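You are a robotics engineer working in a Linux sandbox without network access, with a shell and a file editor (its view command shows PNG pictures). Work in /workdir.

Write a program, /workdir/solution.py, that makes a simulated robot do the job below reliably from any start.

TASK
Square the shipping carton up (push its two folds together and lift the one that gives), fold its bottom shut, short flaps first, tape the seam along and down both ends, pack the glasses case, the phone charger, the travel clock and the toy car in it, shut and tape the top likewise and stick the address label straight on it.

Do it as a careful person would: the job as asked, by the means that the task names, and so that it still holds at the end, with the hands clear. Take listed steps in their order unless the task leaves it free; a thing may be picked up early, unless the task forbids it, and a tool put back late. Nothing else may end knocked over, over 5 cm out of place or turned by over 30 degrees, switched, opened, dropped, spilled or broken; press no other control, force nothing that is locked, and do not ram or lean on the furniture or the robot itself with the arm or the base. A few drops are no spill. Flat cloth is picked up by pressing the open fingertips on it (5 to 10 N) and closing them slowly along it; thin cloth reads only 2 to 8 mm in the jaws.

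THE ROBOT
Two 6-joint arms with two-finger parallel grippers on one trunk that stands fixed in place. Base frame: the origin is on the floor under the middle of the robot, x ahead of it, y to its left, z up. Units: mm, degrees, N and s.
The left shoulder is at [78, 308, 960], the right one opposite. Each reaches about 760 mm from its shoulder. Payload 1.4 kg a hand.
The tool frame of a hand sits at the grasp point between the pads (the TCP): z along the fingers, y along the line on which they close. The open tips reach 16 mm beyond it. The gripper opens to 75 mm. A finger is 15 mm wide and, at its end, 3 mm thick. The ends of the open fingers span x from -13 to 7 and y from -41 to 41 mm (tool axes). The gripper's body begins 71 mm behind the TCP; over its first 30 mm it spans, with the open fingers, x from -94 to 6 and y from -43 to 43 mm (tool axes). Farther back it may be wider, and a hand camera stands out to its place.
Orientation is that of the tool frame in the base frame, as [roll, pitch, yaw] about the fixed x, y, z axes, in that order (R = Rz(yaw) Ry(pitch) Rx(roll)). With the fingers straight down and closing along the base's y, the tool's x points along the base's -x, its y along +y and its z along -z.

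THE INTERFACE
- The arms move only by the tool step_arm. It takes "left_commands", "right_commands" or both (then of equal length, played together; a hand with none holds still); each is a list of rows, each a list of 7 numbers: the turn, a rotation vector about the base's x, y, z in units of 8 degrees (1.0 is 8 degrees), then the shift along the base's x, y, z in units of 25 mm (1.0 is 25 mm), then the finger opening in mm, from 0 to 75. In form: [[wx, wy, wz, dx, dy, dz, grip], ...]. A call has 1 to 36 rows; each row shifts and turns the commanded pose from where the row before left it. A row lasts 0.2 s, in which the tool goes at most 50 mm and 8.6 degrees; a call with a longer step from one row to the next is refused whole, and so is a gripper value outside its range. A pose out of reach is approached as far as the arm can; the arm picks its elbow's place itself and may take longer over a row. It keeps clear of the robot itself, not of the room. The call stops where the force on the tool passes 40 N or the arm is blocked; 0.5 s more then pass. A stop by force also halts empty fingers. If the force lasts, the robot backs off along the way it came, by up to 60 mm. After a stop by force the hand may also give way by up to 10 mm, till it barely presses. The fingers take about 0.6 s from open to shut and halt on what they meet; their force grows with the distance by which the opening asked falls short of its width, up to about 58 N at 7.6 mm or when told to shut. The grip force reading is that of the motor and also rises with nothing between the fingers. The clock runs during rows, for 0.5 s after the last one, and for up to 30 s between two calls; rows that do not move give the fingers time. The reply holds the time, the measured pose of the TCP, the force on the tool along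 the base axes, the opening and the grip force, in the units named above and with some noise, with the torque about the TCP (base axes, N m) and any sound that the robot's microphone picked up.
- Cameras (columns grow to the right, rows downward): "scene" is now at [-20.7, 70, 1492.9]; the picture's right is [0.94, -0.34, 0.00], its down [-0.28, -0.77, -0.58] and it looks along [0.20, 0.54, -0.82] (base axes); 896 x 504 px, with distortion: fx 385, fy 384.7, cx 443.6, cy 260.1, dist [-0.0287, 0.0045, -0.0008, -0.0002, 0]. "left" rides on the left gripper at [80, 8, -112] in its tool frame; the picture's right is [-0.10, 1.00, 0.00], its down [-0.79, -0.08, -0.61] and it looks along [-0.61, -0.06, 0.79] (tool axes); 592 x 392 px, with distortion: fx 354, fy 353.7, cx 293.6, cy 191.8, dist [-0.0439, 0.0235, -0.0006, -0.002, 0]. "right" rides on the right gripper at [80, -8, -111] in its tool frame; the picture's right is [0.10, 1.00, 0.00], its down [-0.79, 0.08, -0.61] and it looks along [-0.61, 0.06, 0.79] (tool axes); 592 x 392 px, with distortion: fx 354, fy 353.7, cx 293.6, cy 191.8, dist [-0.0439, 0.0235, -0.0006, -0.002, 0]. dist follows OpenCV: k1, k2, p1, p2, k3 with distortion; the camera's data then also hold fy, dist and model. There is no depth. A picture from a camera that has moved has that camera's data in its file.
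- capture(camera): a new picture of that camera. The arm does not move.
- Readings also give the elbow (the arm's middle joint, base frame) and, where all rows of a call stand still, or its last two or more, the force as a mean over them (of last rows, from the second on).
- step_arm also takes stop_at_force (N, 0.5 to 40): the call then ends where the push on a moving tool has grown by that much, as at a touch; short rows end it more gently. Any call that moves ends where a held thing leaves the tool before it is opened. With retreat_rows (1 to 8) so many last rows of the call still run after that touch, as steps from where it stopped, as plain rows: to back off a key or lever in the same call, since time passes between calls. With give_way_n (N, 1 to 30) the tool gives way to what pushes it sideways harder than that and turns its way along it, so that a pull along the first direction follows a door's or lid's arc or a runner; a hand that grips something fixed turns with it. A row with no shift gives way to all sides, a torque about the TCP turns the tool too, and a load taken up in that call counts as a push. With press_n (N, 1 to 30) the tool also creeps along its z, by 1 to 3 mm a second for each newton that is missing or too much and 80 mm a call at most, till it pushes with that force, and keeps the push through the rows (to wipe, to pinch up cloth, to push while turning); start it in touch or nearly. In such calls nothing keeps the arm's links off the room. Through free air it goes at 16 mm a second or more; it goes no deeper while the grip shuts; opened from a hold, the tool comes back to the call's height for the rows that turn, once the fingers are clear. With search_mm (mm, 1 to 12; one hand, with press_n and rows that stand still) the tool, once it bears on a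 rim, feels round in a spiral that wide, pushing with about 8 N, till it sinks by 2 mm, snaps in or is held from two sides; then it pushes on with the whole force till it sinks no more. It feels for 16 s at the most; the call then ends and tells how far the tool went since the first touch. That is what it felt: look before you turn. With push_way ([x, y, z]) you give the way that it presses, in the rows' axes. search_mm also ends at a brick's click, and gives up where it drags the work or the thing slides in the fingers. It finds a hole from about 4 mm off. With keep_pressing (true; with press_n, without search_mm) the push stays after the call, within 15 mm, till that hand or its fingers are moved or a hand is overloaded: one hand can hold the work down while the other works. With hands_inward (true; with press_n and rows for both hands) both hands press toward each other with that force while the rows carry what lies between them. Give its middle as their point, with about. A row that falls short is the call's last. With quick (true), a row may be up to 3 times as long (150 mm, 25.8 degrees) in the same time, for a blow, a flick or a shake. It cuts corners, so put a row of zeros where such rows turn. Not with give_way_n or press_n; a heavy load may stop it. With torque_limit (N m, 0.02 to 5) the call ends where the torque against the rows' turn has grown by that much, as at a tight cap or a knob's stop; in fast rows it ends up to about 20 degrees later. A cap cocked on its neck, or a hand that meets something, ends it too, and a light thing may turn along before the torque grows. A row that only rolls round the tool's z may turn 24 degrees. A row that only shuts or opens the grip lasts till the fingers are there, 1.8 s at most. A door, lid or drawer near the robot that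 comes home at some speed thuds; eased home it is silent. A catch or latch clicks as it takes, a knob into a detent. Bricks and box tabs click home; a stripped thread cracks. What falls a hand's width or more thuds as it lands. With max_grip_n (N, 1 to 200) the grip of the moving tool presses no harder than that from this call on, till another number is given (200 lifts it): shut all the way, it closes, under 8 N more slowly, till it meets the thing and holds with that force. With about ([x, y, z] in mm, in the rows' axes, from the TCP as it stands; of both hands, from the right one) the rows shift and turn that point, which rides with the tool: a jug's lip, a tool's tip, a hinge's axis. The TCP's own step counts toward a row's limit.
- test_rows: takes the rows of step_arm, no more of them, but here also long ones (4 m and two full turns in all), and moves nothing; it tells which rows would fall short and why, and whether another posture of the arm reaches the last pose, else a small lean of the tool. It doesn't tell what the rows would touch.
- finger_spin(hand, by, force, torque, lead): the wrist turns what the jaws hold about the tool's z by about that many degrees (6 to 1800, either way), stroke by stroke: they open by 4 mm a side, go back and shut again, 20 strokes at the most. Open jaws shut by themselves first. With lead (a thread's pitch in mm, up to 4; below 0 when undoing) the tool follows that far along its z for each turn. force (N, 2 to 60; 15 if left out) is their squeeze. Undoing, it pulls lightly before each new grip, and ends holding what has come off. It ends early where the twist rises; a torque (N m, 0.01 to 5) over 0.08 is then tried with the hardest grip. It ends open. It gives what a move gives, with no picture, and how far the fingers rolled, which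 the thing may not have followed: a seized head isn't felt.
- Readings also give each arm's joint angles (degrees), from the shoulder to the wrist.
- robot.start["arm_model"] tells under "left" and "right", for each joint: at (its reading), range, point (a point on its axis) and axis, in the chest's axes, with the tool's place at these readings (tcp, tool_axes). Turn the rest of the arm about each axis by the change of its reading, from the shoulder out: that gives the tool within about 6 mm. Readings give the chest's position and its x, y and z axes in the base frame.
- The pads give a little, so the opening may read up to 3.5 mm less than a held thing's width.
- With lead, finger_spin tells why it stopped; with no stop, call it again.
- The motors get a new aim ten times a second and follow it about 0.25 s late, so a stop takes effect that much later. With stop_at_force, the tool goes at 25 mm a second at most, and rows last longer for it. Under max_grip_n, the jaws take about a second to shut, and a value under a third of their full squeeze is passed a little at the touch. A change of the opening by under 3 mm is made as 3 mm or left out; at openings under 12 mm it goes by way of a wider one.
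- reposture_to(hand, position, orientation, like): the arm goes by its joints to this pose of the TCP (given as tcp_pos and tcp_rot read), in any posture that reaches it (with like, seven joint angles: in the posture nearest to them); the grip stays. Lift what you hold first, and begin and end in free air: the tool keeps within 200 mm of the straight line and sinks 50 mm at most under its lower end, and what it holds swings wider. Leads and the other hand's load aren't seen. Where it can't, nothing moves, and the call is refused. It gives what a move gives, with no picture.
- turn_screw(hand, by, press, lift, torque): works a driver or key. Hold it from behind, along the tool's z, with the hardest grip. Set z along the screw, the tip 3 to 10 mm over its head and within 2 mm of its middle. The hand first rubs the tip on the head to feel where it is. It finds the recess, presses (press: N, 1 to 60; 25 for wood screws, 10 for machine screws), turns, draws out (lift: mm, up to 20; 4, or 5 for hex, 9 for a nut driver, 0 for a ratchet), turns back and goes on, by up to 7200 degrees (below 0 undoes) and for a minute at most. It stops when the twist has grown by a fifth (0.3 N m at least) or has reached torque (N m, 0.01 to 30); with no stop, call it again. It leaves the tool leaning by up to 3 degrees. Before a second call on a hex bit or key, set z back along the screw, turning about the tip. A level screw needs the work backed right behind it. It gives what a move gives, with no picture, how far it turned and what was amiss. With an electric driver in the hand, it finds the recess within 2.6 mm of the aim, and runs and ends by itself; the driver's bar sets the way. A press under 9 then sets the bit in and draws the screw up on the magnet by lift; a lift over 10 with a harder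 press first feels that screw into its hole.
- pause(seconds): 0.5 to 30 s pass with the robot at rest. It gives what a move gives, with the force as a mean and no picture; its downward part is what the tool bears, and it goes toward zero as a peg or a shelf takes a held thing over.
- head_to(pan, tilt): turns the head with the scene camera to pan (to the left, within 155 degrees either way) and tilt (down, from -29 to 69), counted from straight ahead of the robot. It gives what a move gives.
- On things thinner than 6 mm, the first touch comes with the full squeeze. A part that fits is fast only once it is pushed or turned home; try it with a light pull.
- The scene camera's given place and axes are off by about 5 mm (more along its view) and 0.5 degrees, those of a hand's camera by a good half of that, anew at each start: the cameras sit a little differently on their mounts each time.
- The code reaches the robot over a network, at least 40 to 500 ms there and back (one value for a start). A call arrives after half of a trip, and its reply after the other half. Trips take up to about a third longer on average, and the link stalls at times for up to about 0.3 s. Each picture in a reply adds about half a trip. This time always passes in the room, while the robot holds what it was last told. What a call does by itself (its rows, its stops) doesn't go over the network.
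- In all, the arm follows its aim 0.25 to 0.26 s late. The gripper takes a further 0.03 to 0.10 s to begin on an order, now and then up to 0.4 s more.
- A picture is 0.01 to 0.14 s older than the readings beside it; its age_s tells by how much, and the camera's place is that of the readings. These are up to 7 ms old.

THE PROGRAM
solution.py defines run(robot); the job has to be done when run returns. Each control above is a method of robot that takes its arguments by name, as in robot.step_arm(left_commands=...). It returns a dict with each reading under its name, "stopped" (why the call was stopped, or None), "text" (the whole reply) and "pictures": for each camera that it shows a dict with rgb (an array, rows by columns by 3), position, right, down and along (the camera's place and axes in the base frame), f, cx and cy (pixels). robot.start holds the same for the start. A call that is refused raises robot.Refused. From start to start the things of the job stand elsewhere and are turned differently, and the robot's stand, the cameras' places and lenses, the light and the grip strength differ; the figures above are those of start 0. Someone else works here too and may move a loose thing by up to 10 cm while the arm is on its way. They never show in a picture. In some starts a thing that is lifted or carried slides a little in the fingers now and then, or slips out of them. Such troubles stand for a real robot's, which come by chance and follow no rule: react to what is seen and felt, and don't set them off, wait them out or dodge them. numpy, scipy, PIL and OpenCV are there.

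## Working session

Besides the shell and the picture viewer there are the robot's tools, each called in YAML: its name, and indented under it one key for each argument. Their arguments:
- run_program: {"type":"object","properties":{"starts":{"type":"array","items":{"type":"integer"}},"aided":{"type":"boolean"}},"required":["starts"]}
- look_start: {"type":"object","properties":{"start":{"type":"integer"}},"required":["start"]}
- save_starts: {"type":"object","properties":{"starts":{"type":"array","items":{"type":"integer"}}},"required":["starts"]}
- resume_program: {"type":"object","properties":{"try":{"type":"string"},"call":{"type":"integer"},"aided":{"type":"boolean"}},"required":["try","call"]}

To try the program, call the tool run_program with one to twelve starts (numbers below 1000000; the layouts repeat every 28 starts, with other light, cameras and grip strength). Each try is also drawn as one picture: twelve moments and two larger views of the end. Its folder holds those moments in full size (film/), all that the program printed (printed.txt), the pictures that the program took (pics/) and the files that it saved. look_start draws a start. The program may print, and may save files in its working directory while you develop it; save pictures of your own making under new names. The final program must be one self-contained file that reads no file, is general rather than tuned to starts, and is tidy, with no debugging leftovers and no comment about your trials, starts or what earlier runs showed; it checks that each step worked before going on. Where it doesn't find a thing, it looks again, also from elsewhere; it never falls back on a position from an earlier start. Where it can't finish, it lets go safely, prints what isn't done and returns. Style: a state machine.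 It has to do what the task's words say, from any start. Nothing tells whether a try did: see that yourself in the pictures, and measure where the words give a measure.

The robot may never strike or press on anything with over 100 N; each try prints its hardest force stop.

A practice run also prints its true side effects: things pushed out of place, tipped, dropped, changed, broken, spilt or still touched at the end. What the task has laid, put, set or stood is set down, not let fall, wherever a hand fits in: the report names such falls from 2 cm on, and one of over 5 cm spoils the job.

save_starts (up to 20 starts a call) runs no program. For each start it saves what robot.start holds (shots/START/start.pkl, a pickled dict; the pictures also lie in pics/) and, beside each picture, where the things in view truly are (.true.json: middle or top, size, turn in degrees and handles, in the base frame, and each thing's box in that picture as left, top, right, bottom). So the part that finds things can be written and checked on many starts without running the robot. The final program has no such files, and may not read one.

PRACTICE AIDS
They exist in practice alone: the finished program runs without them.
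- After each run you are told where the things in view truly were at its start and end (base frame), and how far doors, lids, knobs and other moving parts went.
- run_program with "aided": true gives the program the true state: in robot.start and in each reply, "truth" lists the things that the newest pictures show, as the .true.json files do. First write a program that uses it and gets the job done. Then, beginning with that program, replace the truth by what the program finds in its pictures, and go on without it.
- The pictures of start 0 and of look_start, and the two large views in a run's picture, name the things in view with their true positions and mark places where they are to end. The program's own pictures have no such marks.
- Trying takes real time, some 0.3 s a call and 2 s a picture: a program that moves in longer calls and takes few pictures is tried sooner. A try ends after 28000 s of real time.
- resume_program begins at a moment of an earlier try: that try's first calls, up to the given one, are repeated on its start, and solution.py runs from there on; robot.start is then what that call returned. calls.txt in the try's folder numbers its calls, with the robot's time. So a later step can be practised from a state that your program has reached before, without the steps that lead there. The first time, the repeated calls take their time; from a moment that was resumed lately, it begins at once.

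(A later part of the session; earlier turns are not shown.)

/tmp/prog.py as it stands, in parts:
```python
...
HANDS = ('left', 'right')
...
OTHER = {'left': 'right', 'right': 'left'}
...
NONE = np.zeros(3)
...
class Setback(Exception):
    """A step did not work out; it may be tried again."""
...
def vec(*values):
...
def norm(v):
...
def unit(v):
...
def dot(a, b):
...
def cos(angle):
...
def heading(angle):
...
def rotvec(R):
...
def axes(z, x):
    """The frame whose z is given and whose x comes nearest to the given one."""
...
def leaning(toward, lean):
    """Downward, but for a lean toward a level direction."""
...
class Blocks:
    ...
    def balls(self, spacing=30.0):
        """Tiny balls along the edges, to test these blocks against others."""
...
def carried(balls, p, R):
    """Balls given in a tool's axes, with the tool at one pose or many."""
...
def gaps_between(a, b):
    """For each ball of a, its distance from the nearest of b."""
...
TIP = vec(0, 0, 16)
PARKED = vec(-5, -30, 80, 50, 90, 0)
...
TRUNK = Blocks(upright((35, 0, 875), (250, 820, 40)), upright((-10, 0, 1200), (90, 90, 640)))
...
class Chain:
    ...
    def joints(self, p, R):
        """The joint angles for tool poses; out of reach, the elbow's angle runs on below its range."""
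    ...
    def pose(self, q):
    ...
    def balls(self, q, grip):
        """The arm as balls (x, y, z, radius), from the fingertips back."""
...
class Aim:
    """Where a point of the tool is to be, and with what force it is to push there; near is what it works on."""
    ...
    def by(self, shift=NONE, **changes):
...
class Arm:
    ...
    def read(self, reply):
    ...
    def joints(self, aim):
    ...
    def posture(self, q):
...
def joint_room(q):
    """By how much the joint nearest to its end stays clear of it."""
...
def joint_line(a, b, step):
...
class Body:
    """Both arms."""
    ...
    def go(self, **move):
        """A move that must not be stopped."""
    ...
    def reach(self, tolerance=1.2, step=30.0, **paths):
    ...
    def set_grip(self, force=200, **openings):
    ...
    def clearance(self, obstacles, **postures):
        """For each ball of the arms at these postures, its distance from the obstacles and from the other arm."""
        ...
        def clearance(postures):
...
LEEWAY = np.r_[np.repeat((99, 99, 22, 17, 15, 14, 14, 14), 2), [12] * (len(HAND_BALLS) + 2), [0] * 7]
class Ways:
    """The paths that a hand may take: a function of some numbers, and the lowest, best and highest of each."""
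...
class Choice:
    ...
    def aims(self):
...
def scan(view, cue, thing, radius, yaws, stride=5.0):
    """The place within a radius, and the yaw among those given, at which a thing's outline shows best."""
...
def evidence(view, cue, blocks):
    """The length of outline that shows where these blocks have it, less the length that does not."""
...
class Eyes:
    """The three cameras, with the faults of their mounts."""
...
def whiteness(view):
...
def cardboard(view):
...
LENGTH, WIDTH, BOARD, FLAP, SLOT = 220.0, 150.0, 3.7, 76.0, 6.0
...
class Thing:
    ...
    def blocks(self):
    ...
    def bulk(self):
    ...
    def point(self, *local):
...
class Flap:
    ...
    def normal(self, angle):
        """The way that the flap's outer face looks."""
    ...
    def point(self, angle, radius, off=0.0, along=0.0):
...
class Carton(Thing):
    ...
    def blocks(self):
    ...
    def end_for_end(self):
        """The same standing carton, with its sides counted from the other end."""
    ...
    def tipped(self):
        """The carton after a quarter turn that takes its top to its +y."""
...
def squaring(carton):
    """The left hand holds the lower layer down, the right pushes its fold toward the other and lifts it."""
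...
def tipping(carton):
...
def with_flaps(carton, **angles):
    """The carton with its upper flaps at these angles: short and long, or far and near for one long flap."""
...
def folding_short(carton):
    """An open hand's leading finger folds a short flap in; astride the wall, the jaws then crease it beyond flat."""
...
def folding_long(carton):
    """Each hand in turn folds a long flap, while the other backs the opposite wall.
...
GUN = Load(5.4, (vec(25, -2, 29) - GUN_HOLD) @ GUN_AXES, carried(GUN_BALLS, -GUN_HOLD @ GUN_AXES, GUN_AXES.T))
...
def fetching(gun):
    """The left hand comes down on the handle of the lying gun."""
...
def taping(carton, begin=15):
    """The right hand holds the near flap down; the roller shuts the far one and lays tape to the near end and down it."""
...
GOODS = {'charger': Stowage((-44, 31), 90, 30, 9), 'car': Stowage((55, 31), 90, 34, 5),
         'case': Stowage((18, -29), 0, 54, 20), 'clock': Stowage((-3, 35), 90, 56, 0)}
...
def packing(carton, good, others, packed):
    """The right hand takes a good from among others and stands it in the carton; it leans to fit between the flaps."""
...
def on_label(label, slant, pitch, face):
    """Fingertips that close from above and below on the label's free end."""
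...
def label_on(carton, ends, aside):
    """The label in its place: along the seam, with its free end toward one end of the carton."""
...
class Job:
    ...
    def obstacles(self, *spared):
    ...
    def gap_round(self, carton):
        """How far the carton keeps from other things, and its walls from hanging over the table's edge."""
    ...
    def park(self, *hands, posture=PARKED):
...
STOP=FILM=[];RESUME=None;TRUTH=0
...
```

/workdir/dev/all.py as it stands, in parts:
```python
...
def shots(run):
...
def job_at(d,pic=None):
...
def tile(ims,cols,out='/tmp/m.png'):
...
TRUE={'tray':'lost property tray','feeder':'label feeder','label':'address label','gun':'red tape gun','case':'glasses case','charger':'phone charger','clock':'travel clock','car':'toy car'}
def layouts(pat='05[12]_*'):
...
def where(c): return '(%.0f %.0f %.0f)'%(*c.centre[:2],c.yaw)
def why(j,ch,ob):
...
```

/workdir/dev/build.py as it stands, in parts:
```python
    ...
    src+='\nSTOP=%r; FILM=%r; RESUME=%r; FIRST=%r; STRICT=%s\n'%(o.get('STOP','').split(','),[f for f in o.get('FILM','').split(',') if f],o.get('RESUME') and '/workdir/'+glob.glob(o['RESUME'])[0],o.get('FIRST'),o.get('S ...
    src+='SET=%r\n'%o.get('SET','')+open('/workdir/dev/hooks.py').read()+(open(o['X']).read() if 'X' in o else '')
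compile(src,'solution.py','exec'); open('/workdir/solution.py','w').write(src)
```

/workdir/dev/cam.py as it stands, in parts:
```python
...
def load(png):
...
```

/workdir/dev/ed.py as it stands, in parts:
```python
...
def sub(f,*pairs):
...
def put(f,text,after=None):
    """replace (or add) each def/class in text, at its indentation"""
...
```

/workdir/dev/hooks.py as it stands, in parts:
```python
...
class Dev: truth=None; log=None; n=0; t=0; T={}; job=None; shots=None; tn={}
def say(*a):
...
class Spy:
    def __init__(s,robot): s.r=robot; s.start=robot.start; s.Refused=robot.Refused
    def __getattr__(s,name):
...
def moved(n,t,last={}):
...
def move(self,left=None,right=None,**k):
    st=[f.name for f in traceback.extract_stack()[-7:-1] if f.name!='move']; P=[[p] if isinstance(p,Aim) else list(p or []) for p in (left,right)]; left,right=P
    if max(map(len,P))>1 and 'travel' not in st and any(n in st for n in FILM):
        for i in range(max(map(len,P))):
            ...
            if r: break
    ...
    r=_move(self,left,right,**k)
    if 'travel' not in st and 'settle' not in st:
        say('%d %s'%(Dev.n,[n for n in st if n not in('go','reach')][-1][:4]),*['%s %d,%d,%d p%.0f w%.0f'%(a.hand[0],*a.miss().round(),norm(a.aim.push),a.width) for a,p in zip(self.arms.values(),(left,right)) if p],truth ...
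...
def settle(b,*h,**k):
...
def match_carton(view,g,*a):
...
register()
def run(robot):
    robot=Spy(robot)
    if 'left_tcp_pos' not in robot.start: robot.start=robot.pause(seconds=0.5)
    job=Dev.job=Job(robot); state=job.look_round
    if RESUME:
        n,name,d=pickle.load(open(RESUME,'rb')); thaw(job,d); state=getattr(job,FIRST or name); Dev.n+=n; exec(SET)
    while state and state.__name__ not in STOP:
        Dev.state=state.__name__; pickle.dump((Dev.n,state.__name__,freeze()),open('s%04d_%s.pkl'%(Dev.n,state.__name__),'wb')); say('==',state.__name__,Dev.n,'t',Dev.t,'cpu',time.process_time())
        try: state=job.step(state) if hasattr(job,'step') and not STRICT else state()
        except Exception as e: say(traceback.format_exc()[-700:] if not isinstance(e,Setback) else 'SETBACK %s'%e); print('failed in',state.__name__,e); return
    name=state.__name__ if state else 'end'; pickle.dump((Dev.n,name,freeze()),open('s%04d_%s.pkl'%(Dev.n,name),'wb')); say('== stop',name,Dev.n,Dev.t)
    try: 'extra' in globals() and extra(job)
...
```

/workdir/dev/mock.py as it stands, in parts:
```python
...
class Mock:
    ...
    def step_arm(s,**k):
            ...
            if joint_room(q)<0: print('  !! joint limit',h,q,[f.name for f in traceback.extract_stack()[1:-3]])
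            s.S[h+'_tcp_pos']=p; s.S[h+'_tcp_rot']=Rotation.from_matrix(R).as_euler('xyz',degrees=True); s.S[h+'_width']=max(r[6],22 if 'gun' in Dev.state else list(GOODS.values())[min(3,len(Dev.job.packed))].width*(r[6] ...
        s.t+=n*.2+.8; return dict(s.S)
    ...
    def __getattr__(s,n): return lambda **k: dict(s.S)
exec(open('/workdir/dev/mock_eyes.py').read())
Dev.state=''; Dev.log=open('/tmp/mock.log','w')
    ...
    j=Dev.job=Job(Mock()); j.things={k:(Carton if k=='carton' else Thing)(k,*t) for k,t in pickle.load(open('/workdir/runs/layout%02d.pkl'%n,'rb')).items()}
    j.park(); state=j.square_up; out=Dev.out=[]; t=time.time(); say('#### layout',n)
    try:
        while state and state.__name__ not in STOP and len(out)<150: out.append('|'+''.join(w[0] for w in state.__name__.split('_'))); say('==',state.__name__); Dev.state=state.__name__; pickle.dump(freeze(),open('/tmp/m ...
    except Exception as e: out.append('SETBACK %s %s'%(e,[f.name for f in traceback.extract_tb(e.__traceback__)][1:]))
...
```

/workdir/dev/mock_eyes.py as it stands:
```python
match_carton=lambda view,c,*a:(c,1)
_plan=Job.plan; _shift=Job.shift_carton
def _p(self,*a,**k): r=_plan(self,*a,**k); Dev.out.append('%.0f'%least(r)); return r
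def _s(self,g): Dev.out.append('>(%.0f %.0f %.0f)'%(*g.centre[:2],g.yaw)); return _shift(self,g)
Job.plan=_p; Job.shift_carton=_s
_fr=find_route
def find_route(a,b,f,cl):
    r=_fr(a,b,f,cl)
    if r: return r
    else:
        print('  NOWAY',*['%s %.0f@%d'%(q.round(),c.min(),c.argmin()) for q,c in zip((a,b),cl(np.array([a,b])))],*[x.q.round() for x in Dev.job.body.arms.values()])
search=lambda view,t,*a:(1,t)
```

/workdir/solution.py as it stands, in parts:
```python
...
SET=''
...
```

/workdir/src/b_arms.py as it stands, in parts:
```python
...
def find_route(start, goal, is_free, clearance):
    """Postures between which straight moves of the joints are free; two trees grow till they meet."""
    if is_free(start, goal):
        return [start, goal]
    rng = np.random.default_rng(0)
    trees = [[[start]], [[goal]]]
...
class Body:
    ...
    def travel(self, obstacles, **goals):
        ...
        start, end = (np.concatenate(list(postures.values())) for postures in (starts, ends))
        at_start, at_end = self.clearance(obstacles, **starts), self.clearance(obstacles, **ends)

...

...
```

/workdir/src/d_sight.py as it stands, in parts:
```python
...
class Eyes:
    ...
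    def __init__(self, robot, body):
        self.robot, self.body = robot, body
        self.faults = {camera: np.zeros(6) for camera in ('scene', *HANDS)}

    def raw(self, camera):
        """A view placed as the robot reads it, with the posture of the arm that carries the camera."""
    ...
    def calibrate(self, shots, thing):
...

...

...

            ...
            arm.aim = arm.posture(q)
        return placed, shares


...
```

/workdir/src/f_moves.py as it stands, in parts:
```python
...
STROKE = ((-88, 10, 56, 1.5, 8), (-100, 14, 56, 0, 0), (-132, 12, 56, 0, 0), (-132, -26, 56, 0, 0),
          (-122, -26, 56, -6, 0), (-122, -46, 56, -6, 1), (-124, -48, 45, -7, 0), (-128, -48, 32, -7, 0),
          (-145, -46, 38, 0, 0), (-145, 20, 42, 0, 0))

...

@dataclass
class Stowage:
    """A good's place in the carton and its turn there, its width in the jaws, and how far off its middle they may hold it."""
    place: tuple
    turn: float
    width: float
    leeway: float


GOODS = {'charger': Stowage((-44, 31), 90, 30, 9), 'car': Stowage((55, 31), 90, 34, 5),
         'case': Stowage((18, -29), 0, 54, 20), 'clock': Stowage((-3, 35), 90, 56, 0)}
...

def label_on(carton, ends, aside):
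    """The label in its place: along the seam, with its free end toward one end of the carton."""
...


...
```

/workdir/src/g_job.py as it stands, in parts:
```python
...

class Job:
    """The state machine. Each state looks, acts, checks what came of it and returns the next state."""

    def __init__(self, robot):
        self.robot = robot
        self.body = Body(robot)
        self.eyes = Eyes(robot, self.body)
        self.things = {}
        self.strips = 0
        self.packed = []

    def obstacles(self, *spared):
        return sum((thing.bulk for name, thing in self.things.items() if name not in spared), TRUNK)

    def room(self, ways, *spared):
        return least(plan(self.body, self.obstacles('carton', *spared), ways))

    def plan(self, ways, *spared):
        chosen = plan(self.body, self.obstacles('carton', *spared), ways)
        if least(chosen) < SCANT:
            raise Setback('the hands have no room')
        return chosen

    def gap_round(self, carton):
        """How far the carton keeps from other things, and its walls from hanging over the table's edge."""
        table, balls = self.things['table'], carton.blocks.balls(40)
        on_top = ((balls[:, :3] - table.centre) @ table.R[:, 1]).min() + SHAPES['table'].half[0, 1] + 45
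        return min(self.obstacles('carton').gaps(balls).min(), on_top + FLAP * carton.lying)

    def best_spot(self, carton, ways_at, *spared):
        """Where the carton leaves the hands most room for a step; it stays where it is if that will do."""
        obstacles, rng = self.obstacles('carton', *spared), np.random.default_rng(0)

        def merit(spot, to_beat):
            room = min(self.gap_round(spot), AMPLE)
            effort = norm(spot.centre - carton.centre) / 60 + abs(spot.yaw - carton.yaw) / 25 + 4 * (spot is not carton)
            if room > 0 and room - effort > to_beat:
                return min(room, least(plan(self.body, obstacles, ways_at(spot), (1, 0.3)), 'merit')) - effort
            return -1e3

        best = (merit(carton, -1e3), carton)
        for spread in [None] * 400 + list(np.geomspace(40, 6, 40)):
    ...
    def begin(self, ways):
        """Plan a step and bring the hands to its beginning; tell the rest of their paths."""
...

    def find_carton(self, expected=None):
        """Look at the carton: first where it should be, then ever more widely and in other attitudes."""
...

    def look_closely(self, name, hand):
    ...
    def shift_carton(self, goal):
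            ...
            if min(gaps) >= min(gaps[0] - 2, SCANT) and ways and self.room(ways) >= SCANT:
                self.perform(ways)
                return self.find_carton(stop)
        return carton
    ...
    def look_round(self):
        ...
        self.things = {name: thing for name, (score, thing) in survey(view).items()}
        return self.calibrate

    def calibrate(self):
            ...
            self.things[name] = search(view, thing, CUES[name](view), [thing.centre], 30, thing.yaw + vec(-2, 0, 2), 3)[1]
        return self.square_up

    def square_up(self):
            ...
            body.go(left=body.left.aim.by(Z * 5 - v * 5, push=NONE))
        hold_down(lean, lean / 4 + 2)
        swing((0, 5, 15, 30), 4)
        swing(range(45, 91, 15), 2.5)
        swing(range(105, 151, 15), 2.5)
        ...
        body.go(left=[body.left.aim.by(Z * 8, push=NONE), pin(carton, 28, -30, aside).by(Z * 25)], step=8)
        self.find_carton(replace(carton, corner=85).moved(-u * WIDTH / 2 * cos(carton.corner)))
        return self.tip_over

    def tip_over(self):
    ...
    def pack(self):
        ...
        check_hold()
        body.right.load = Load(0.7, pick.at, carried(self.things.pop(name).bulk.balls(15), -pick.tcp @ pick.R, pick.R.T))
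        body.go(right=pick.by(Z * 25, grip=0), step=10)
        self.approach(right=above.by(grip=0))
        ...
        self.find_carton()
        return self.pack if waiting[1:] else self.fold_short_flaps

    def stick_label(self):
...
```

```bash
cd /workdir && cat > /tmp/a.py <<'E'
exec(open('/workdir/dev/all.py').read())
S=shots('/workdir/runs/073_start27'); print([(e[0],e[1]) for e in S][-4:])
j=job_at(S[-1][3]); b=j.body; ob=j.obstacles()
for h,a in b.arms.items():
    c=b.clearance(ob,**{h:a.q}); print(h,a.q,c.round())
    print('parked',b.clearance(ob,**{h:PARKED}).min())
b.go=lambda **k: print('go',len(list(k.values())[-1]))
for h in HANDS:
    t=time.time()
    try: j.park(h)
    except Setback as e: print(h,e)
    print(time.time()-t)
E
python /tmp/a.py
```

```text
[(810, 'scene'), (811, 'right'), (813, 'scene'), (814, 'right')]
left [38.7 44.6 58.9 59.2 89.6 74. ] [ 50.  51.  57.  58.  65.  67.  79.  82.  82.  86.  90. 105.  97. 102. 108. 113. 135. 116.  96. 142. 126. 108. 144. 137. 124. 135. 161. 132. 140. 141. 206. 217. 168. 123.  87.  66.  69.  47.  47.]
parked 136.4810791015625
right [ 67.7  63.8  58.5  79.8 160.2  27.4] [ 21.  34.  27.  39.  33.  46.  46.  58.  57.  68.  67.  78.  78.  87. 103. 110. 108.  99.  96. 120. 111. 108. 134. 127. 116.  75.  37.  37.  58.  68.  57.  78.  47.  51.  76.  98.  77.  78.  77.]
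parked 133.5538330078125
go 16
0.018802165985107422
right the arm has no free way
1.9342668056488037
```

```bash
cd /workdir && cat > /tmp/e.py <<'E'
exec(open('/workdir/dev/ed.py').read())
put('b_arms','''
@dataclass
class Load:
    """What a hand carries, in the tool's axes; the thing as it lay, and the aims above and at that place."""
    weight: float = 0.0
    centre: np.ndarray = field(default_factory=NONE.copy)
    balls: np.ndarray = field(default_factory=lambda: np.zeros((0, 4)))
    thing: object = None
    way_back: tuple = ()
''')
put('b_arms','''
    def route(self, obstacles, margin, **goals):
        """A free way for one hand, or a straight and free one for both, as their postures; None if there is none."""
        starts = {hand: self.arms[hand].joints(self.arms[hand].aim) for hand in goals}
        ends = {hand: self.arms[hand].joints(goal) for hand, goal in goals.items()}
        start, end = (np.concatenate(list(postures.values())) for postures in (starts, ends))
        at_start, at_end = self.clearance(obstacles, **starts), np.maximum(self.clearance(obstacles, **ends), -LEEWAY[2::2].max())

        def clearance(postures):
            return self.clearance(obstacles, **dict(zip(goals, np.hsplit(postures, len(goals)))))

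        def is_free(a, b):
            line = joint_line(a, b, 2.0)
            wanted = np.minimum(at_start + 0.5 * norm(line - start)[:, None], at_end + 0.5 * norm(line - end)[:, None])
            return bool((clearance(line) > np.minimum(wanted - 3, margin)).all())

        if is_free(start, end):
            return [start, end]
        return find_route(start, end, is_free, clearance) if len(goals) == 1 else None

    def follow(self, route, **goals):
        line = np.vstack([joint_line(a, b, 0.3) for a, b in zip(route, route[1:])])
        lines = dict(zip(goals, np.hsplit(line, len(goals))))
        poses = [self.arms[hand].chain.pose(lines[hand]) for hand in goals]
        rows = np.max([np.maximum(norm(np.diff(p, axis=0)) / 40, norm(rotvec(R[1:] @ R[:-1].transpose(0, 2, 1))) / 7.2)
                       for p, R in poses], axis=0).cumsum()
        marks = np.searchsorted(rows, np.arange(0.5, rows[-1] - 0.3))
        self.go(step=48, turn=8.4, **{hand: [*map(self.arms[hand].posture, lines[hand][marks]), goal.by(grip=None)]
                                      for hand, goal in goals.items()})

    def travel(self, obstacles, **goals):
        """Take hands to their goals through free air: together if the straight way is free, else one by one."""
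        def gap_to_other(hand):
            arm, other = self.arms[hand], self.arms[OTHER[hand]]
            return gaps_between(arm.balls(arm.joints(goals[hand])), other.balls(other.q)).min()

        singles = [{hand: goals[hand]} for hand in sorted(goals, key=gap_to_other)[::-1] if gap_to_other(hand) > 0]
        for margin, movers in itertools.product((22, 8, 0), [goals] * (len(goals) - 1) + singles):
            route = self.route(obstacles, margin, **movers)
            if route:
                self.follow(route, **movers)
                for hand in goals.keys() - movers.keys():
                    self.travel(obstacles, **{hand: goals[hand]})
                return
        raise Setback('the arm has no free way')

    def back_off(self, obstacles):
        """End all pushing, and draw each hand that is near something straight away from it."""
        for hand, arm in self.arms.items():
            here = arm.here()
            now = self.clearance(obstacles, **{hand: arm.q})
            ways = np.vstack([Z, -here.R[:, 2], unit(np.random.default_rng(0).normal(size=(80, 3)))])
            shifts = ways[:, None] * np.arange(6, 61, 6)[:, None] * (now.min() < 25)
            q = arm.joints(here.by(shifts))
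            gaps = self.clearance(obstacles, **{hand: q})
            nearer = np.minimum(gaps - np.minimum(now, 15), 0).min(axis=(1, 2))
            merit = np.minimum(gaps[:, -1], 40).mean(axis=1) + 2 * nearer + 5 * np.minimum(joint_room(q[:, -1]), 0)
            self.move(step=10, **{hand: [here, here.by(shifts[merit.argmax(), -1])]})
''',after='clearance')
sub('b_arms',"np.maximum(self.clearance(obstacles, **ends), -LEEWAY[2::2].max())","self.clearance(obstacles, **ends)",
'''    if is_free(start, goal):
        return [start, goal]
    rng''','''    rng''')
sub('f_moves','''(-122, -46, 56, -6, 1), (-124, -48, 45, -7, 0), (-128, -48, 32, -7, 0),
          (-145, -46, 38, 0, 0)''','''(-122, -56, 56, -6, 1), (-124, -58, 45, -7, 0), (-128, -58, 32, -7, 0),
          (-145, -54, 38, 0, 0)''')
put('f_moves','''
def dab(label, x, y, lean, toward, roll):
    """Shut fingertips that press on a spot of the label."""
    return Aim(label.point(x, y, 75), axes(leaning(heading(toward), lean), heading(roll)), TIP, Z * -8, 0)


def labelling(carton, label):
    """The right hand draws the label off the feeder and brings it to the carton, where the left presses it on."""
    def ways(goal):
        def right(slant, pitch, face):
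            hold = on_label(label, slant, pitch, face)
            laid = on_label(goal, slant, pitch + 4, face).by(Z * 7, grip=0, near=carton.blocks)
            return [hold.by(hold.R[..., 2] * vec(-35, -35, 0)), hold, hold.by(label.R[:, 1] * -15 + Z * 100, grip=0),
                    laid.by(Z * 60), laid, laid.by(laid.R[..., 2] * -45, grip=14)]

        def left(*stance):
            press = dab(goal, 0, 18, *stance).by(near=carton.blocks)
            return [press.by(Z * 55, push=NONE)] * 4 + [press] * 2

        return {'right': Ways(right, (-90, 0, 90), (2, 8, 20), (-1, 0.01, 1)),
                'left': Ways(left, (0, 8, 45), (-120, -45, 30), (60, 180, 300))}

    return [ways(label_on(carton, ends, -28 * np.sign(carton.R[0, 1]))) for ends in (1, -1)]


def smoothing(label):
    """A hand dabs the laid label all over."""
    def path(*stance):
        dabs = [dab(label, x * way, y, *stance)
                for y, way in ((46, 1), (23, -1), (0, 1), (-23, -1), (-46, 1)) for x in (-25, 0, 25)]
        clear = [press.by(Z * 9, push=NONE) for press in dabs]
        return [clear[0].by(Z * 30), *itertools.chain(*zip(clear, dabs, dabs, clear)), clear[-1].by(Z * 30)]

    return [{hand: Ways(path, (0, 0, 20), (-120, 0, 120), (60, 180, 300))} for hand in HANDS]
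''',after='label_on')
put('g_job','''
    def __init__(self, robot):
        self.robot = robot
        self.body = Body(robot)
        self.eyes = Eyes(robot, self.body)
        self.things = {}                         # what is on the table, by name
        self.intended = None                     # the carton as the step under way is to leave it
        self.gun_rest = None                     # where the tape gun belongs
        self.strips = 0                          # of tape; a seam takes two
        self.packed = []
        self.label = None                        # as it lies on the carton
        self.smoothed = False

    def next_state(self):
        """The first step that is not done yet."""
        if not self.things:
            return self.look_round
        carton = self.things['carton']
        due = ((self.calibrate, not self.eyes.calibrated),
               (self.square_up, carton.lying and carton.corner < 45),
               (self.tip_over, carton.lying or (self.strips == 2 and not any(carton.lower))),
               (self.pack, self.strips == 2 and len(self.packed) < len(GOODS)),
               (self.fold_short_flaps, min(carton.upper[::2]) < 50),
               (self.fold_long_flaps, min(carton.upper[1::2]) < 33),
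               (self.tape, self.strips < 4),
               (self.stick_label, not self.label),
               (self.smooth_label, not self.smoothed))
        return next((state for state, is_due in due if is_due), None)

    def not_done(self):
        carton = self.things.get('carton')
        steps = (('squaring the carton up', not carton or carton.corner < 45),
                 ('shutting and taping its bottom', self.strips < 2),
                 *((f'packing the {name}', name not in self.packed) for name in GOODS),
                 ('shutting and taping its top', self.strips < 4),
                 ('sticking the label on', not self.smoothed))
        return [step for step, is_open in steps if is_open]
''')
put('g_job','''
    def find_carton(self):
        """Look at the carton: first where it is meant to be and where it was, then ever more widely."""
        guesses = [guess for guess in (self.intended, self.things['carton']) if guess]
        self.body.travel(self.obstacles('carton') + guesses[0].blocks, **self.parked())
        view = self.eyes.view()
        for radius, turn in ((36, 12), (110, 42), (200, 90)):
            carton, share = max((match_carton(view, guess, radius, turn) for guess in guesses),
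                                key=lambda fit: evidence(view, cardboard(view), fit[0].blocks))
            if share > 0.62:
                self.things['carton'], self.intended = carton, None
                return carton
        raise Setback('the carton is not to be seen')

    def parked(self, *hands):
        return {hand: self.body.arms[hand].posture(PARKED) for hand in hands or HANDS}

    def park(self, *hands):
        self.body.travel(self.obstacles(), **self.parked(*hands))

    def perform(self, ways, intended, lead=None):
        """Do something to the carton, and see what has become of it."""
        paths = self.begin(ways)
        self.intended = intended
        (lead or partial(self.body.go, step=8, turn=4))(**paths)
        return self.find_carton()

    def approach(self, **aims):
        for hand, aim in aims.items():
            self.body.arms[hand].grip = aim.grip
        self.body.travel(self.obstacles(), **aims)
        self.body.settle(*aims, tolerance=2)
        self.eyes.view()

    def put_back(self, hand):
        """Set what a hand holds down where it belongs."""
        arm = self.body.arms[hand]
        above, grasp = arm.load.way_back
        self.approach(**{hand: above.by(grip=0)})
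        self.body.go(step=6, **{hand: grasp.by(grip=0)})
        self.things[arm.load.thing.name], arm.load = arm.load.thing, Load()
        self.body.go(step=10, **{hand: [grasp.by(grip=0)] * 3 + [grasp, above]})

    def tip_over(self):
        carton = self.make_room(lambda spot: tipping(spot) if spot.lying else (tipping(spot), tipping(spot.tipped())))
        if self.perform(tipping(carton), replace(carton, corner=90).tipped()).lying == carton.lying:
            raise Setback('the carton has not turned over')

    def fold_short_flaps(self):
        carton = self.things['carton']
        if abs(carton.corner - 90) > 3:
            carton = self.shift_carton(self.best_spot(replace(carton, corner=90), folding_short))
        carton = self.make_room(folding_short)
        if abs(carton.corner - 90) > 3:
            raise Setback('the carton is out of square')
        carton = self.perform(folding_short(carton), with_flaps(replace(carton, corner=90), short=84), self.body.insist)
        if min(carton.upper[::2]) < 50:
            raise Setback('a short flap still stands up')

    def fold_long_flaps(self):
        carton = self.make_room(lambda spot: (taping(spot), folding_long(spot)))
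        carton = self.perform(folding_long(carton), with_flaps(carton, long=46), self.body.insist)
        if min(carton.upper[1::2]) < 33:
            raise Setback('a long flap still stands up')

    def take_gun(self):
        body = self.body
        self.look_closely('gun', 'left')
        above, grasp = self.plan(fetching(self.things['gun']), 'gun')['left'].aims
        way_back = self.plan(fetching(self.gun_rest), 'gun')['left'].aims
        self.approach(left=above)
        body.reach(left=grasp, step=12)
        body.set_grip(left=0)
        if not 15 < body.left.width < 30:
            raise Setback('the hand has missed the tape gun')
        del self.things['gun']
        body.left.load = replace(GUN, thing=self.gun_rest, way_back=way_back)
        body.go(left=above.by(grip=0), step=8)

    def tape(self):
        carton, body = self.make_room(taping), self.body
        self.take_gun()
        paths = self.begin(taping(carton))
        self.eyes.view('left')
        self.intended = with_flaps(carton, short=90, long=90)
        body.go(right=paths['right'][:4], step=6)
        body.reach(left=paths['left'][4], step=8)
        body.go(left=paths['left'][5:], right=paths['right'][5:], step=6, turn=3)
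        self.park('right')
        self.put_back('left')
        carton = self.find_carton()
        if min(carton.upper) < 85:
            raise Setback('the tape does not hold the flaps')
        self.strips += 1
        if self.strips % 2:
            self.things['carton'] = carton.end_for_end()

    def stick_label(self):
        body, label = self.body, self.things['label']
        if dot(self.things['feeder'].centre - label.centre, label.R[:, 1]) < 0:
            self.things['label'] = label = label.moved(NONE, 180)
        carton = self.make_room(partial(labelling, label=label), 'label')
        self.look_closely('label', 'right')
        chosen = self.plan(labelling(carton, self.things['label']), 'label')
        (before, hold, lifted, above, laid, away), (waiting, *_, press) = chosen['right'].aims, chosen['left'].aims
        self.approach(right=before)
        body.reach(right=hold, step=8)
        body.set_grip(right=0)
        label = self.things.pop('label')
        body.right.load = Load(0, NONE, carried(label.blocks.balls(15), -hold.tcp @ hold.R, hold.R.T), label, (lifted, hold))
        body.go(right=lifted, step=4)
        self.approach(right=above)
        self.eyes.view('right')
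        body.reach(right=above.by(Z * -25), step=6, tolerance=2)
        body.go(right=laid, step=6)
        self.eyes.view()
        self.approach(left=waiting)
        body.go(left=[press.by(Z * 6, push=NONE), press], step=8)
        body.right.load = Load()
        body.go(right=[laid.by(grip=away.grip), away], step=4)
        body.go(left=waiting)
        carton = self.find_carton()
        view = self.eyes.view()
        score, self.label = scan(view, whiteness(view), label_on(carton, 0, 0), 80, carton.yaw + np.arange(45, 136, 3), 3)

    def smooth_label(self):
        self.perform(smoothing(self.label), None)
        self.smoothed = True

    def recover(self):
        """Get the hands free and clear, and see how things stand."""
        for hand, arm in self.body.arms.items():
            if not arm.load.thing and arm.width > arm.grip + 1:
                self.body.move(**{hand: arm.here().by(grip=min(75, arm.width + 25))})
        self.body.back_off(self.obstacles())
        for hand, arm in self.body.arms.items():
            if arm.load.thing:
                self.park(OTHER[hand])
                self.put_back(hand)
        if self.things:
            self.find_carton()
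''',after='find_carton')
import re
f='/workdir/src/g_job.py'; s=open(f).read()
s=re.sub(r"    def return_gun\(self\):.*?(?=    def pack)","",s,flags=re.S)
for t in ("        return self.calibrate\n","        return self.square_up\n","        return self.tip_over\n","        return self.pack if waiting[1:] else self.fold_short_flaps\n"):
    assert s.count(t)==1,t; s=s.replace(t,"        self.gun_rest = self.things['gun']\n" if 'square_up' in t else '')
open(f,'w').write(s)
sub('g_job','''                self.perform(ways)
                return self.find_carton(stop)''','''                return self.perform(ways, stop)''',
'''        self.find_carton(replace(carton, corner=85).moved(-u * WIDTH / 2 * cos(carton.corner)))
''','''        if self.find_carton().corner < 45:
            raise Setback('the carton has fallen flat again')
''','''        hold_down(lean, lean / 4 + 2)
''','''        hold_down(lean, lean / 4 + 2)
        self.intended = replace(carton, corner=85).moved(-u * WIDTH / 2 * cos(carton.corner))
''','''        body.right.load = Load(0.7, pick.at, carried(self.things.pop(name).bulk.balls(15), -pick.tcp @ pick.R, pick.R.T))
''','''        good = self.things.pop(name)
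        body.right.load = Load(0.7, pick.at, carried(good.bulk.balls(15), -pick.tcp @ pick.R, pick.R.T), good, (hover, pick))
''')
sub('d_sight',"        self.faults = {camera: np.zeros(6) for camera in ('scene', *HANDS)}\n","        self.faults = {camera: np.zeros(6) for camera in ('scene', *HANDS)}\n        self.calibrated = False\n",
"        return placed, shares\n","        self.calibrated = True\n        return placed, shares\n")
open('/workdir/src/z_run.py','w').write('''def run(robot):
    job = Job(robot)
    job.run()
''')
put('g_job','''
    def run(self):
        state, setbacks = self.next_state(), 0
        while state and setbacks < PATIENCE:
            try:
                state()
                setbacks, state = setbacks * (state == self.recover), self.next_state()
            except Setback as setback:
                print(f'{state.__name__}: {setback}')
                setbacks, state = setbacks + 1, self.recover
        if state:
            print('Not done:', ', '.join(self.not_done()))
''',after='__init__')
sub('g_job','class Job:','PATIENCE = 5                                     # setbacks in a row, after which the job is given up\n\n\nclass Job:')
sub('/workdir/dev/hooks.py','''    while state and state.__name__ not in STOP:''','''    fails=0
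    while state and state.__name__ not in STOP:''',
'''        try: state=job.step(state) if hasattr(job,'step') and not STRICT else state()
        except Exception as e: say(traceback.format_exc()[-700:] if not isinstance(e,Setback) else 'SETBACK %s'%e); print('failed in',state.__name__,e); return
''','''        try: state(); fails*=state==job.recover; state=job.next_state()
        except Exception as e:
            say(traceback.format_exc()[-700:] if not isinstance(e,Setback) else 'SETBACK %s %s'%(e,[f.name for f in traceback.extract_tb(e.__traceback__)][1:])); print(Dev.n,state.__name__,str(e)[:50]); fails+=1; state=job.recover
            if fails>=STRICT or not isinstance(e,Setback): return
''',"state=getattr(job,FIRST or name); Dev.n+=n; exec(SET)","Dev.n+=n; exec(SET); state=getattr(job,FIRST or name,None) or job.next_state()",
"'travel' not in st and any","'follow' not in st and any","if 'travel' not in st and 'settle'","if 'follow' not in st and 'settle'")
sub('/workdir/dev/mock.py',"j.park(); state=j.square_up","j.park(); j.eyes.calibrated=True; j.gun_rest=j.things['gun']; state=j.square_up","'wb')); state=state()","'wb')); state(); state=j.next_state()","22 if 'gun' in Dev.state","22*(r[6]<1 and h=='left') if 'tape' in Dev.state")
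open('/workdir/dev/mock_eyes.py','a').write("evidence=lambda *a:0\nscan=lambda view,cue,t,*a:(1,t)\n")
E
python /tmp/e.py && python dev/build.py && (timeout 560 python dev/mock.py 27,1,2 > /tmp/m1.txt 2>&1 & timeout 560 python dev/mock.py 4,9,13 > /tmp/m2.txt 2>&1; wait; cat /tmp/m1.txt /tmp/m2.txt)
```

```text
  NOWAY [ -4.  53.  80.  51.  29. -77.] 9@0 [ -5. -30.  80.  50.  90.   0.] 137@38 [ -5. -30.  80.  50.  90.  -0.] [ -4.  53.  80.  51.  29. -77.]
27 |su >(497 -64 -93) 25 17 |to 16 |fsf 22 |flf >(401 8 -55) 25 25 |t 25 25 25 25 |t >(428 10 -48) 21 >(428 10 -48) 25 25 25 25 25 |to >(474 33 -59) 25 25 |to 25 |p >(473 -24 -44) 25 25 14 |p 25 15 |p >(434 -82 -9) 25 25 18 |p 25 19 |fsf >(430 -81 -43) 25 22 |flf >(497 -66 -40) 25 25 |t 25 25 25 25 |t >(501 -63 -60) 18 >(501 -63 -60) 25 25 25 25 25 |sl 25 18 |sl 25 sim 1016 cpu 215
  NOWAY [ 72.  27. 135. -49. 150.  34.] 13@1 [ -5. -30.  80.  50.  90.   0.] 137@38 [ 72.  27. 135. -49. 150.  34.] [ -14.   51.   78.   79.   14. -108.]
  NOWAY [ 72.  27. 135. -49. 150.  34.] 13@1 [ -5. -30.  80.  50.  90.   0.] 137@38 [ 72.  27. 135. -49. 150.  34.] [ -5. -30.  80.  50.  90.   0.]
1 |su >(497 -126 -126) 25 17 |to 25 |fsf >(523 -69 -92) 25 22 |flf >(456 -105 -48) 20 25 |t 25 25 25 25 |t >(456 -106 -62) 22 >(456 -106 -62) 25 25 25 25 25 |to 25 |to 21 |p 25 SETBACK the hands have no room ['pack', '_p', 'g', 'plan'] sim 459 cpu 72
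  NOWAY [ 50.  -8. 155. -10. 144.  57.] 11@1 [ -5. -30.  80.  50.  90.   0.] 137@38 [ 50.  -8. 155. -10. 144.  57.] [ 16.  51.  94. -32.  14. -16.]
  NOWAY [ 50.  -8. 155. -10. 144.  57.] 11@1 [ -5. -30.  80.  50.  90.   0.] 137@38 [ 50.  -8. 155. -10. 144.  57.] [ -5. -30.  80.  50.  90.  -0.]
  NOWAY [ -5. -30.  80.  50.  90.   0.] 126@15 [ 75.  41. 102. -16. 159.  48.] 14@0 [ -17.   44.   82.   80.   25. -100.] [ -5. -30.  80.  50.  90.  -0.]
2 |su 17 |to 25 |fsf >(479 183 -100) 25 22 |flf >(472 138 -44) 25 25 |t 25 25 25 25 |t >(488 85 -51) 25 >(488 85 -51) 25 25 25 25 25 |to >(460 146 -68) 25 25 |to 25 |p >(491 8 -32) 25 >(491 8 -32) 25 >(491 8 -32) 25 >(491 8 -32) 25 >(491 8 -32) 25 >(491 8 -32) 25 >(491 8 -32) 25 25 SETBACK the hands have no room ['pack', '_p', 'g', 'plan'] sim 600 cpu 134
4 |su >(431 205 -55) 25 >(431 205 -55) 25 >(431 205 -55) 25 >(431 205 -55) 25 >(431 205 -55) 25 >(431 205 -55) 25 >(431 205 -55) 25 SETBACK the hands have no room ['square_up', '_p', 'g', 'plan'] sim 95 cpu 8
9 |su >(498 150 -64) 25 >(498 150 -64) SETBACK the hands have no room ['square_up', '_p', 'g', 'plan'] sim 17 cpu 3
13 |su 12 |to 18 |fsf 22 |flf >(438 80 -44) 14 25 |t 25 25 25 25 |t >(429 66 -56) 25 >(429 66 -56) 25 25 25 25 24 |to >(458 85 -78) 25 25 |to 24 |p 25 13 |p >(453 9 -64) 25 >(453 9 -64) 25 >(453 9 -64) 25 >(453 9 -64) 25 >(453 9 -64) 25 >(453 9 -64) 25 >(453 9 -64) 25 25 SETBACK the hands have no room ['pack', '_p', 'g', 'plan'] sim 580 cpu 114
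```

```bash
cd /workdir && cat > /tmp/a.py <<'E'
exec(open('/workdir/dev/all.py').read())
L={s:j for s,j in layouts()}
for s in range(28):
    T={}
    for f in glob.glob('/workdir/shots/%d/pics/*.true.json'%s):
        d=json.load(open(f)); d=d if isinstance(d,list) else d['things']
        for t in d: T[t['name']]=t
    miss=[n for n,t in dict(TRUE,leaflet='carton leaflet',carton='shipping carton').items() if t not in T]
    o=''
    if s in L:
        j=L[s]; tb=j.things['table']; lf=j.things['leaflet']
        o='table %s leaf-in-table %s'%(where(tb),((lf.centre-tb.centre)@tb.R)[:2].round())
        if 'carton leaflet' in T: t=T['carton leaflet']; o+=' d %s %.0f'%(((t['centre']-lf.centre)@lf.R).round(),t['yaw']-lf.yaw)
    print(s,miss,o)
E
python /tmp/a.py
```

```text
0 ['gun', 'carton'] 
1 ['gun', 'leaflet', 'carton'] table (675 -274 -124) leaf-in-table [ 2. 36.]
2 ['feeder', 'gun', 'leaflet'] table (766 151 -83) leaf-in-table [15. 21.]
3 ['feeder', 'gun', 'leaflet'] table (681 73 -86) leaf-in-table [90. 38.]
4 ['tray', 'feeder', 'gun', 'leaflet'] table (646 318 -61) leaf-in-table [ 23. -33.]
5 ['gun', 'leaflet'] table (706 -57 -105) leaf-in-table [  7. -37.]
6 ['feeder', 'gun', 'leaflet', 'carton'] table (793 -21 -94) leaf-in-table [-64. -27.]
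7 ['feeder', 'gun', 'leaflet'] table (753 163 -84) leaf-in-table [37. 25.]
8 ['feeder', 'gun', 'leaflet'] table (690 209 -77) leaf-in-table [-48.  36.]
9 ['gun', 'leaflet', 'carton'] table (642 135 -88) leaf-in-table [-119.    3.]
10 ['gun', 'leaflet', 'carton'] table (673 -8 -94) leaf-in-table [-83.  18.]
11 ['feeder', 'gun', 'leaflet'] table (770 128 -85) leaf-in-table [ 38. -11.]
12 ['gun', 'leaflet', 'carton'] table (698 -94 -103) leaf-in-table [35. 68.]
13 ['feeder', 'gun', 'leaflet', 'carton'] table (641 -83 -104) leaf-in-table [  1. -68.]
14 ['tray', 'feeder', 'gun', 'leaflet'] 
15 ['feeder', 'gun', 'leaflet'] 
16 ['feeder', 'label', 'leaflet'] 
17 ['gun', 'leaflet'] 
18 ['tray', 'feeder', 'gun', 'leaflet'] 
19 ['feeder', 'label', 'gun', 'leaflet', 'carton'] 
20 ['gun', 'leaflet', 'carton'] 
21 ['tray', 'feeder', 'gun', 'leaflet'] 
22 ['feeder', 'gun', 'leaflet'] 
23 ['gun', 'leaflet', 'carton'] 
24 ['feeder', 'leaflet', 'carton'] 
25 ['feeder', 'gun', 'leaflet'] 
26 ['feeder', 'gun', 'leaflet'] 
27 ['gun', 'leaflet'] table (648 -124 -105) leaf-in-table [-32.  48.]
```

```bash
cd /workdir && cat >> dev/all.py <<'E'
def mock_at(n,state): return job_at(pickle.load(open('/tmp/mock_%d_%s.pkl'%(n,state),'rb')))
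def topview(j,*extra,k=.4,arms=None):
    im=np.full((int(1100*k),int(1500*k),3),255,np.uint8); P=lambda p:(int((750-p[1])*k),int((1000-p[0])*k))
    def box(B,col):
        for b in B.balls(6): cv2.circle(im,P(b),0,col,-1)
    box(TRUNK,(0,0,0))
    for n,t in j.things.items(): box(t.blocks if n=='table' else t.bulk,(0,100,200) if n=='carton' else (120,120,120))
    for c in extra: box(c.blocks,(0,170,0))
    for B in arms or []:
        for b in B: cv2.circle(im,P(b),max(1,int(b[3]*k)),(255,0,0),1)
    return im
E
cat > /tmp/a.py <<'E'
exec(open('/workdir/dev/all.py').read())
ims=[]
for s,j in layouts():
    if s not in (4,9): continue
    c=j.things['carton']; ob=j.obstacles('carton'); ch=plan(j.body,ob,squaring(c)); print(s,where(c),j.gap_round(c),why(j,ch,ob))
    g=j.best_spot(c,squaring); ch=plan(j.body,ob,squaring(g)); print(s,where(g),j.gap_round(g),why(j,ch,ob))
    ims.append(topview(j,g,arms=[k.balls[3] for k in ch.values()]))
tile(ims,2)
E
python /tmp/a.py
```

```text
4 (419 193 -49) 40.826446533203125 l[49 -5] -3:ob27@0 0:arm34@5 12:near12@1 | r[33 24] -0:ob5@0 0:arm34@5 3:lo2@0
4 (431 205 -55) 44.3177490234375 l[47 -3] 1:ob26@2 6:arm33@5 13:near12@1 | r[31 30] 6:ob5@0 6:arm34@5 15:lo2@5
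9 (465 155 -87) 24.25115966796875 l[39 -5] 9:ob26@2 10:arm30@4 12:near12@1 | r[31 25] -2:ob5@0 2:lo2@5 10:arm27@4
9 (498 150 -64) 0.738555908203125 l[47  7] 17:near8@1 18:arm18@5 | r[38 27] 18:arm27@5 19:lo2@5
```

View /tmp/m.png

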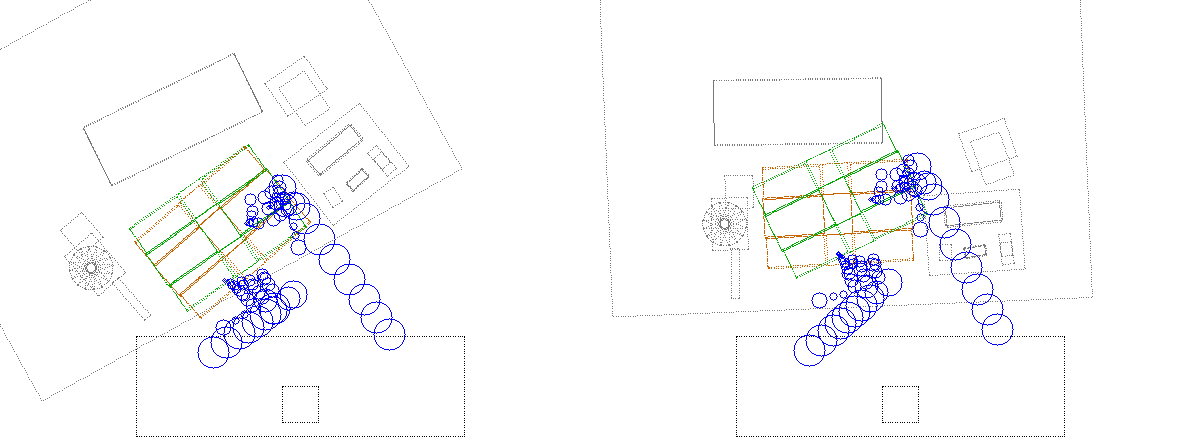

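```bash
cd /workdir && cat > /tmp/a.py <<'E'
exec(open('/workdir/dev/all.py').read())
ims=[]
for s in (1,2,13):
    j=mock_at(s,'pack'); waiting=[n for n in GOODS if n not in j.packed]
    def ways_at(spot,k=0):
        others = sum((j.things[other].bulk for other in waiting[k + 1:]), j.things['tray'].bulk)
        return packing(spot, j.things[waiting[k]], others, j.packed + waiting[:k])
    c=j.things['carton']; ob=j.obstacles('carton','tray',*waiting); 
    for k,n in enumerate(waiting): ch=plan(j.body,ob,ways_at(c,k)); print(s,n,where(j.things[n]),where(c),why(j,ch,ob))
    t=time.time(); g=j.best_spot(c,lambda spot: tuple(ways_at(spot, k) for k in range(len(waiting))),'tray',*waiting); print(time.time()-t)
    for k,n in enumerate(waiting): ch=plan(j.body,ob,ways_at(g,k)); print(s,n,where(g),why(j,ch,ob))
    ims.append(topview(j,g,k=.3))
tile(ims,3)
E
python /tmp/a.py
```

```text
1 charger (274 -322 -128) (456 -106 -62) r[-21  10  -4  29   0   0] 4:near14@2 5:ob27@0
1 car (185 -448 -121) (456 -106 -62) r[23 16  4 29  0  0] 4:near30@2 4:ob27@1
1 case (306 -437 -122) (456 -106 -62) r[10 -5  8 29  0  0] 9:near30@2
1 clock (229 -383 -119) (456 -106 -62) r[-13  12   0  46   0   0] 11:ob27@1 13:near22@2
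11.08912968635559
1 charger (456 -106 -62) r[-21  10  -4  29   0   0] 4:near14@2 5:ob27@0
1 car (456 -106 -62) r[23 16  4 29  0  0] 4:near30@2 4:ob27@1
1 case (456 -106 -62) r[10 -5  8 29  0  0] 9:near30@2
1 clock (456 -106 -62) r[-13  12   0  46   0   0] 11:ob27@1 13:near22@2
2 charger (511 -200 -80) (460 146 -68) r[-34  13   3  30   0   1] -36:lo2@4 20:near7@2
2 car (546 -350 -73) (460 146 -68) r[13 14  3 29  0  0] -45:lo2@4 -23:hi3@4 1:near15@2
2 case (618 -253 -74) (460 146 -68) r[-2 -4 16 30  0 -1] -45:lo2@3 -25:hi3@3 1:near15@2
2 clock (526 -274 -71) (460 146 -68) r[-10  13   0  46  -1  -1] -35:lo2@4 -33:hi3@0 9:near12@2
5.015759229660034
2 charger (491 8 -32) r[-15   9  -9  30   0   0] -1:near22@2 8:hi3@4 8:lo2@3
2 car (491 8 -32) r[38 11  4 28  0  0] 21:near6@1
2 case (491 8 -32) r[ 19 -10  10  29   0   0] -24:lo2@0 -11:near30@2 -3:hi3@3
2 clock (491 8 -32) r[ 0 12  0 46  0  0] 15:hi3@4 15:lo2@0 16:near13@2
13 car (309 -338 88) (458 85 -78) r[11  9 -4 30  0  0] -32:hi3@4 -16:lo2@3 -5:near24@2
13 case (209 -406 87) (458 85 -78) r[-5 -5 19 29  0  0] -1:near22@2 6:hi5@4 12:ob7@0
13 clock (303 -416 90) (458 85 -78) r[-15  11   0  46   0   0] 6:hi5@4 10:near23@2 24:lo2@3
6.588993072509766
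13 car (453 9 -64) r[21 16  3 30  0  0] 6:near30@2 12:ob22@1 21:hi3@4
13 case (453 9 -64) r[-1 -6  9 28  0  0] -2:near22@2 -1:ob11@0 13:hi3@3
13 clock (453 9 -64) r[-3 16  0 46  0  0] 23:near5@2
```

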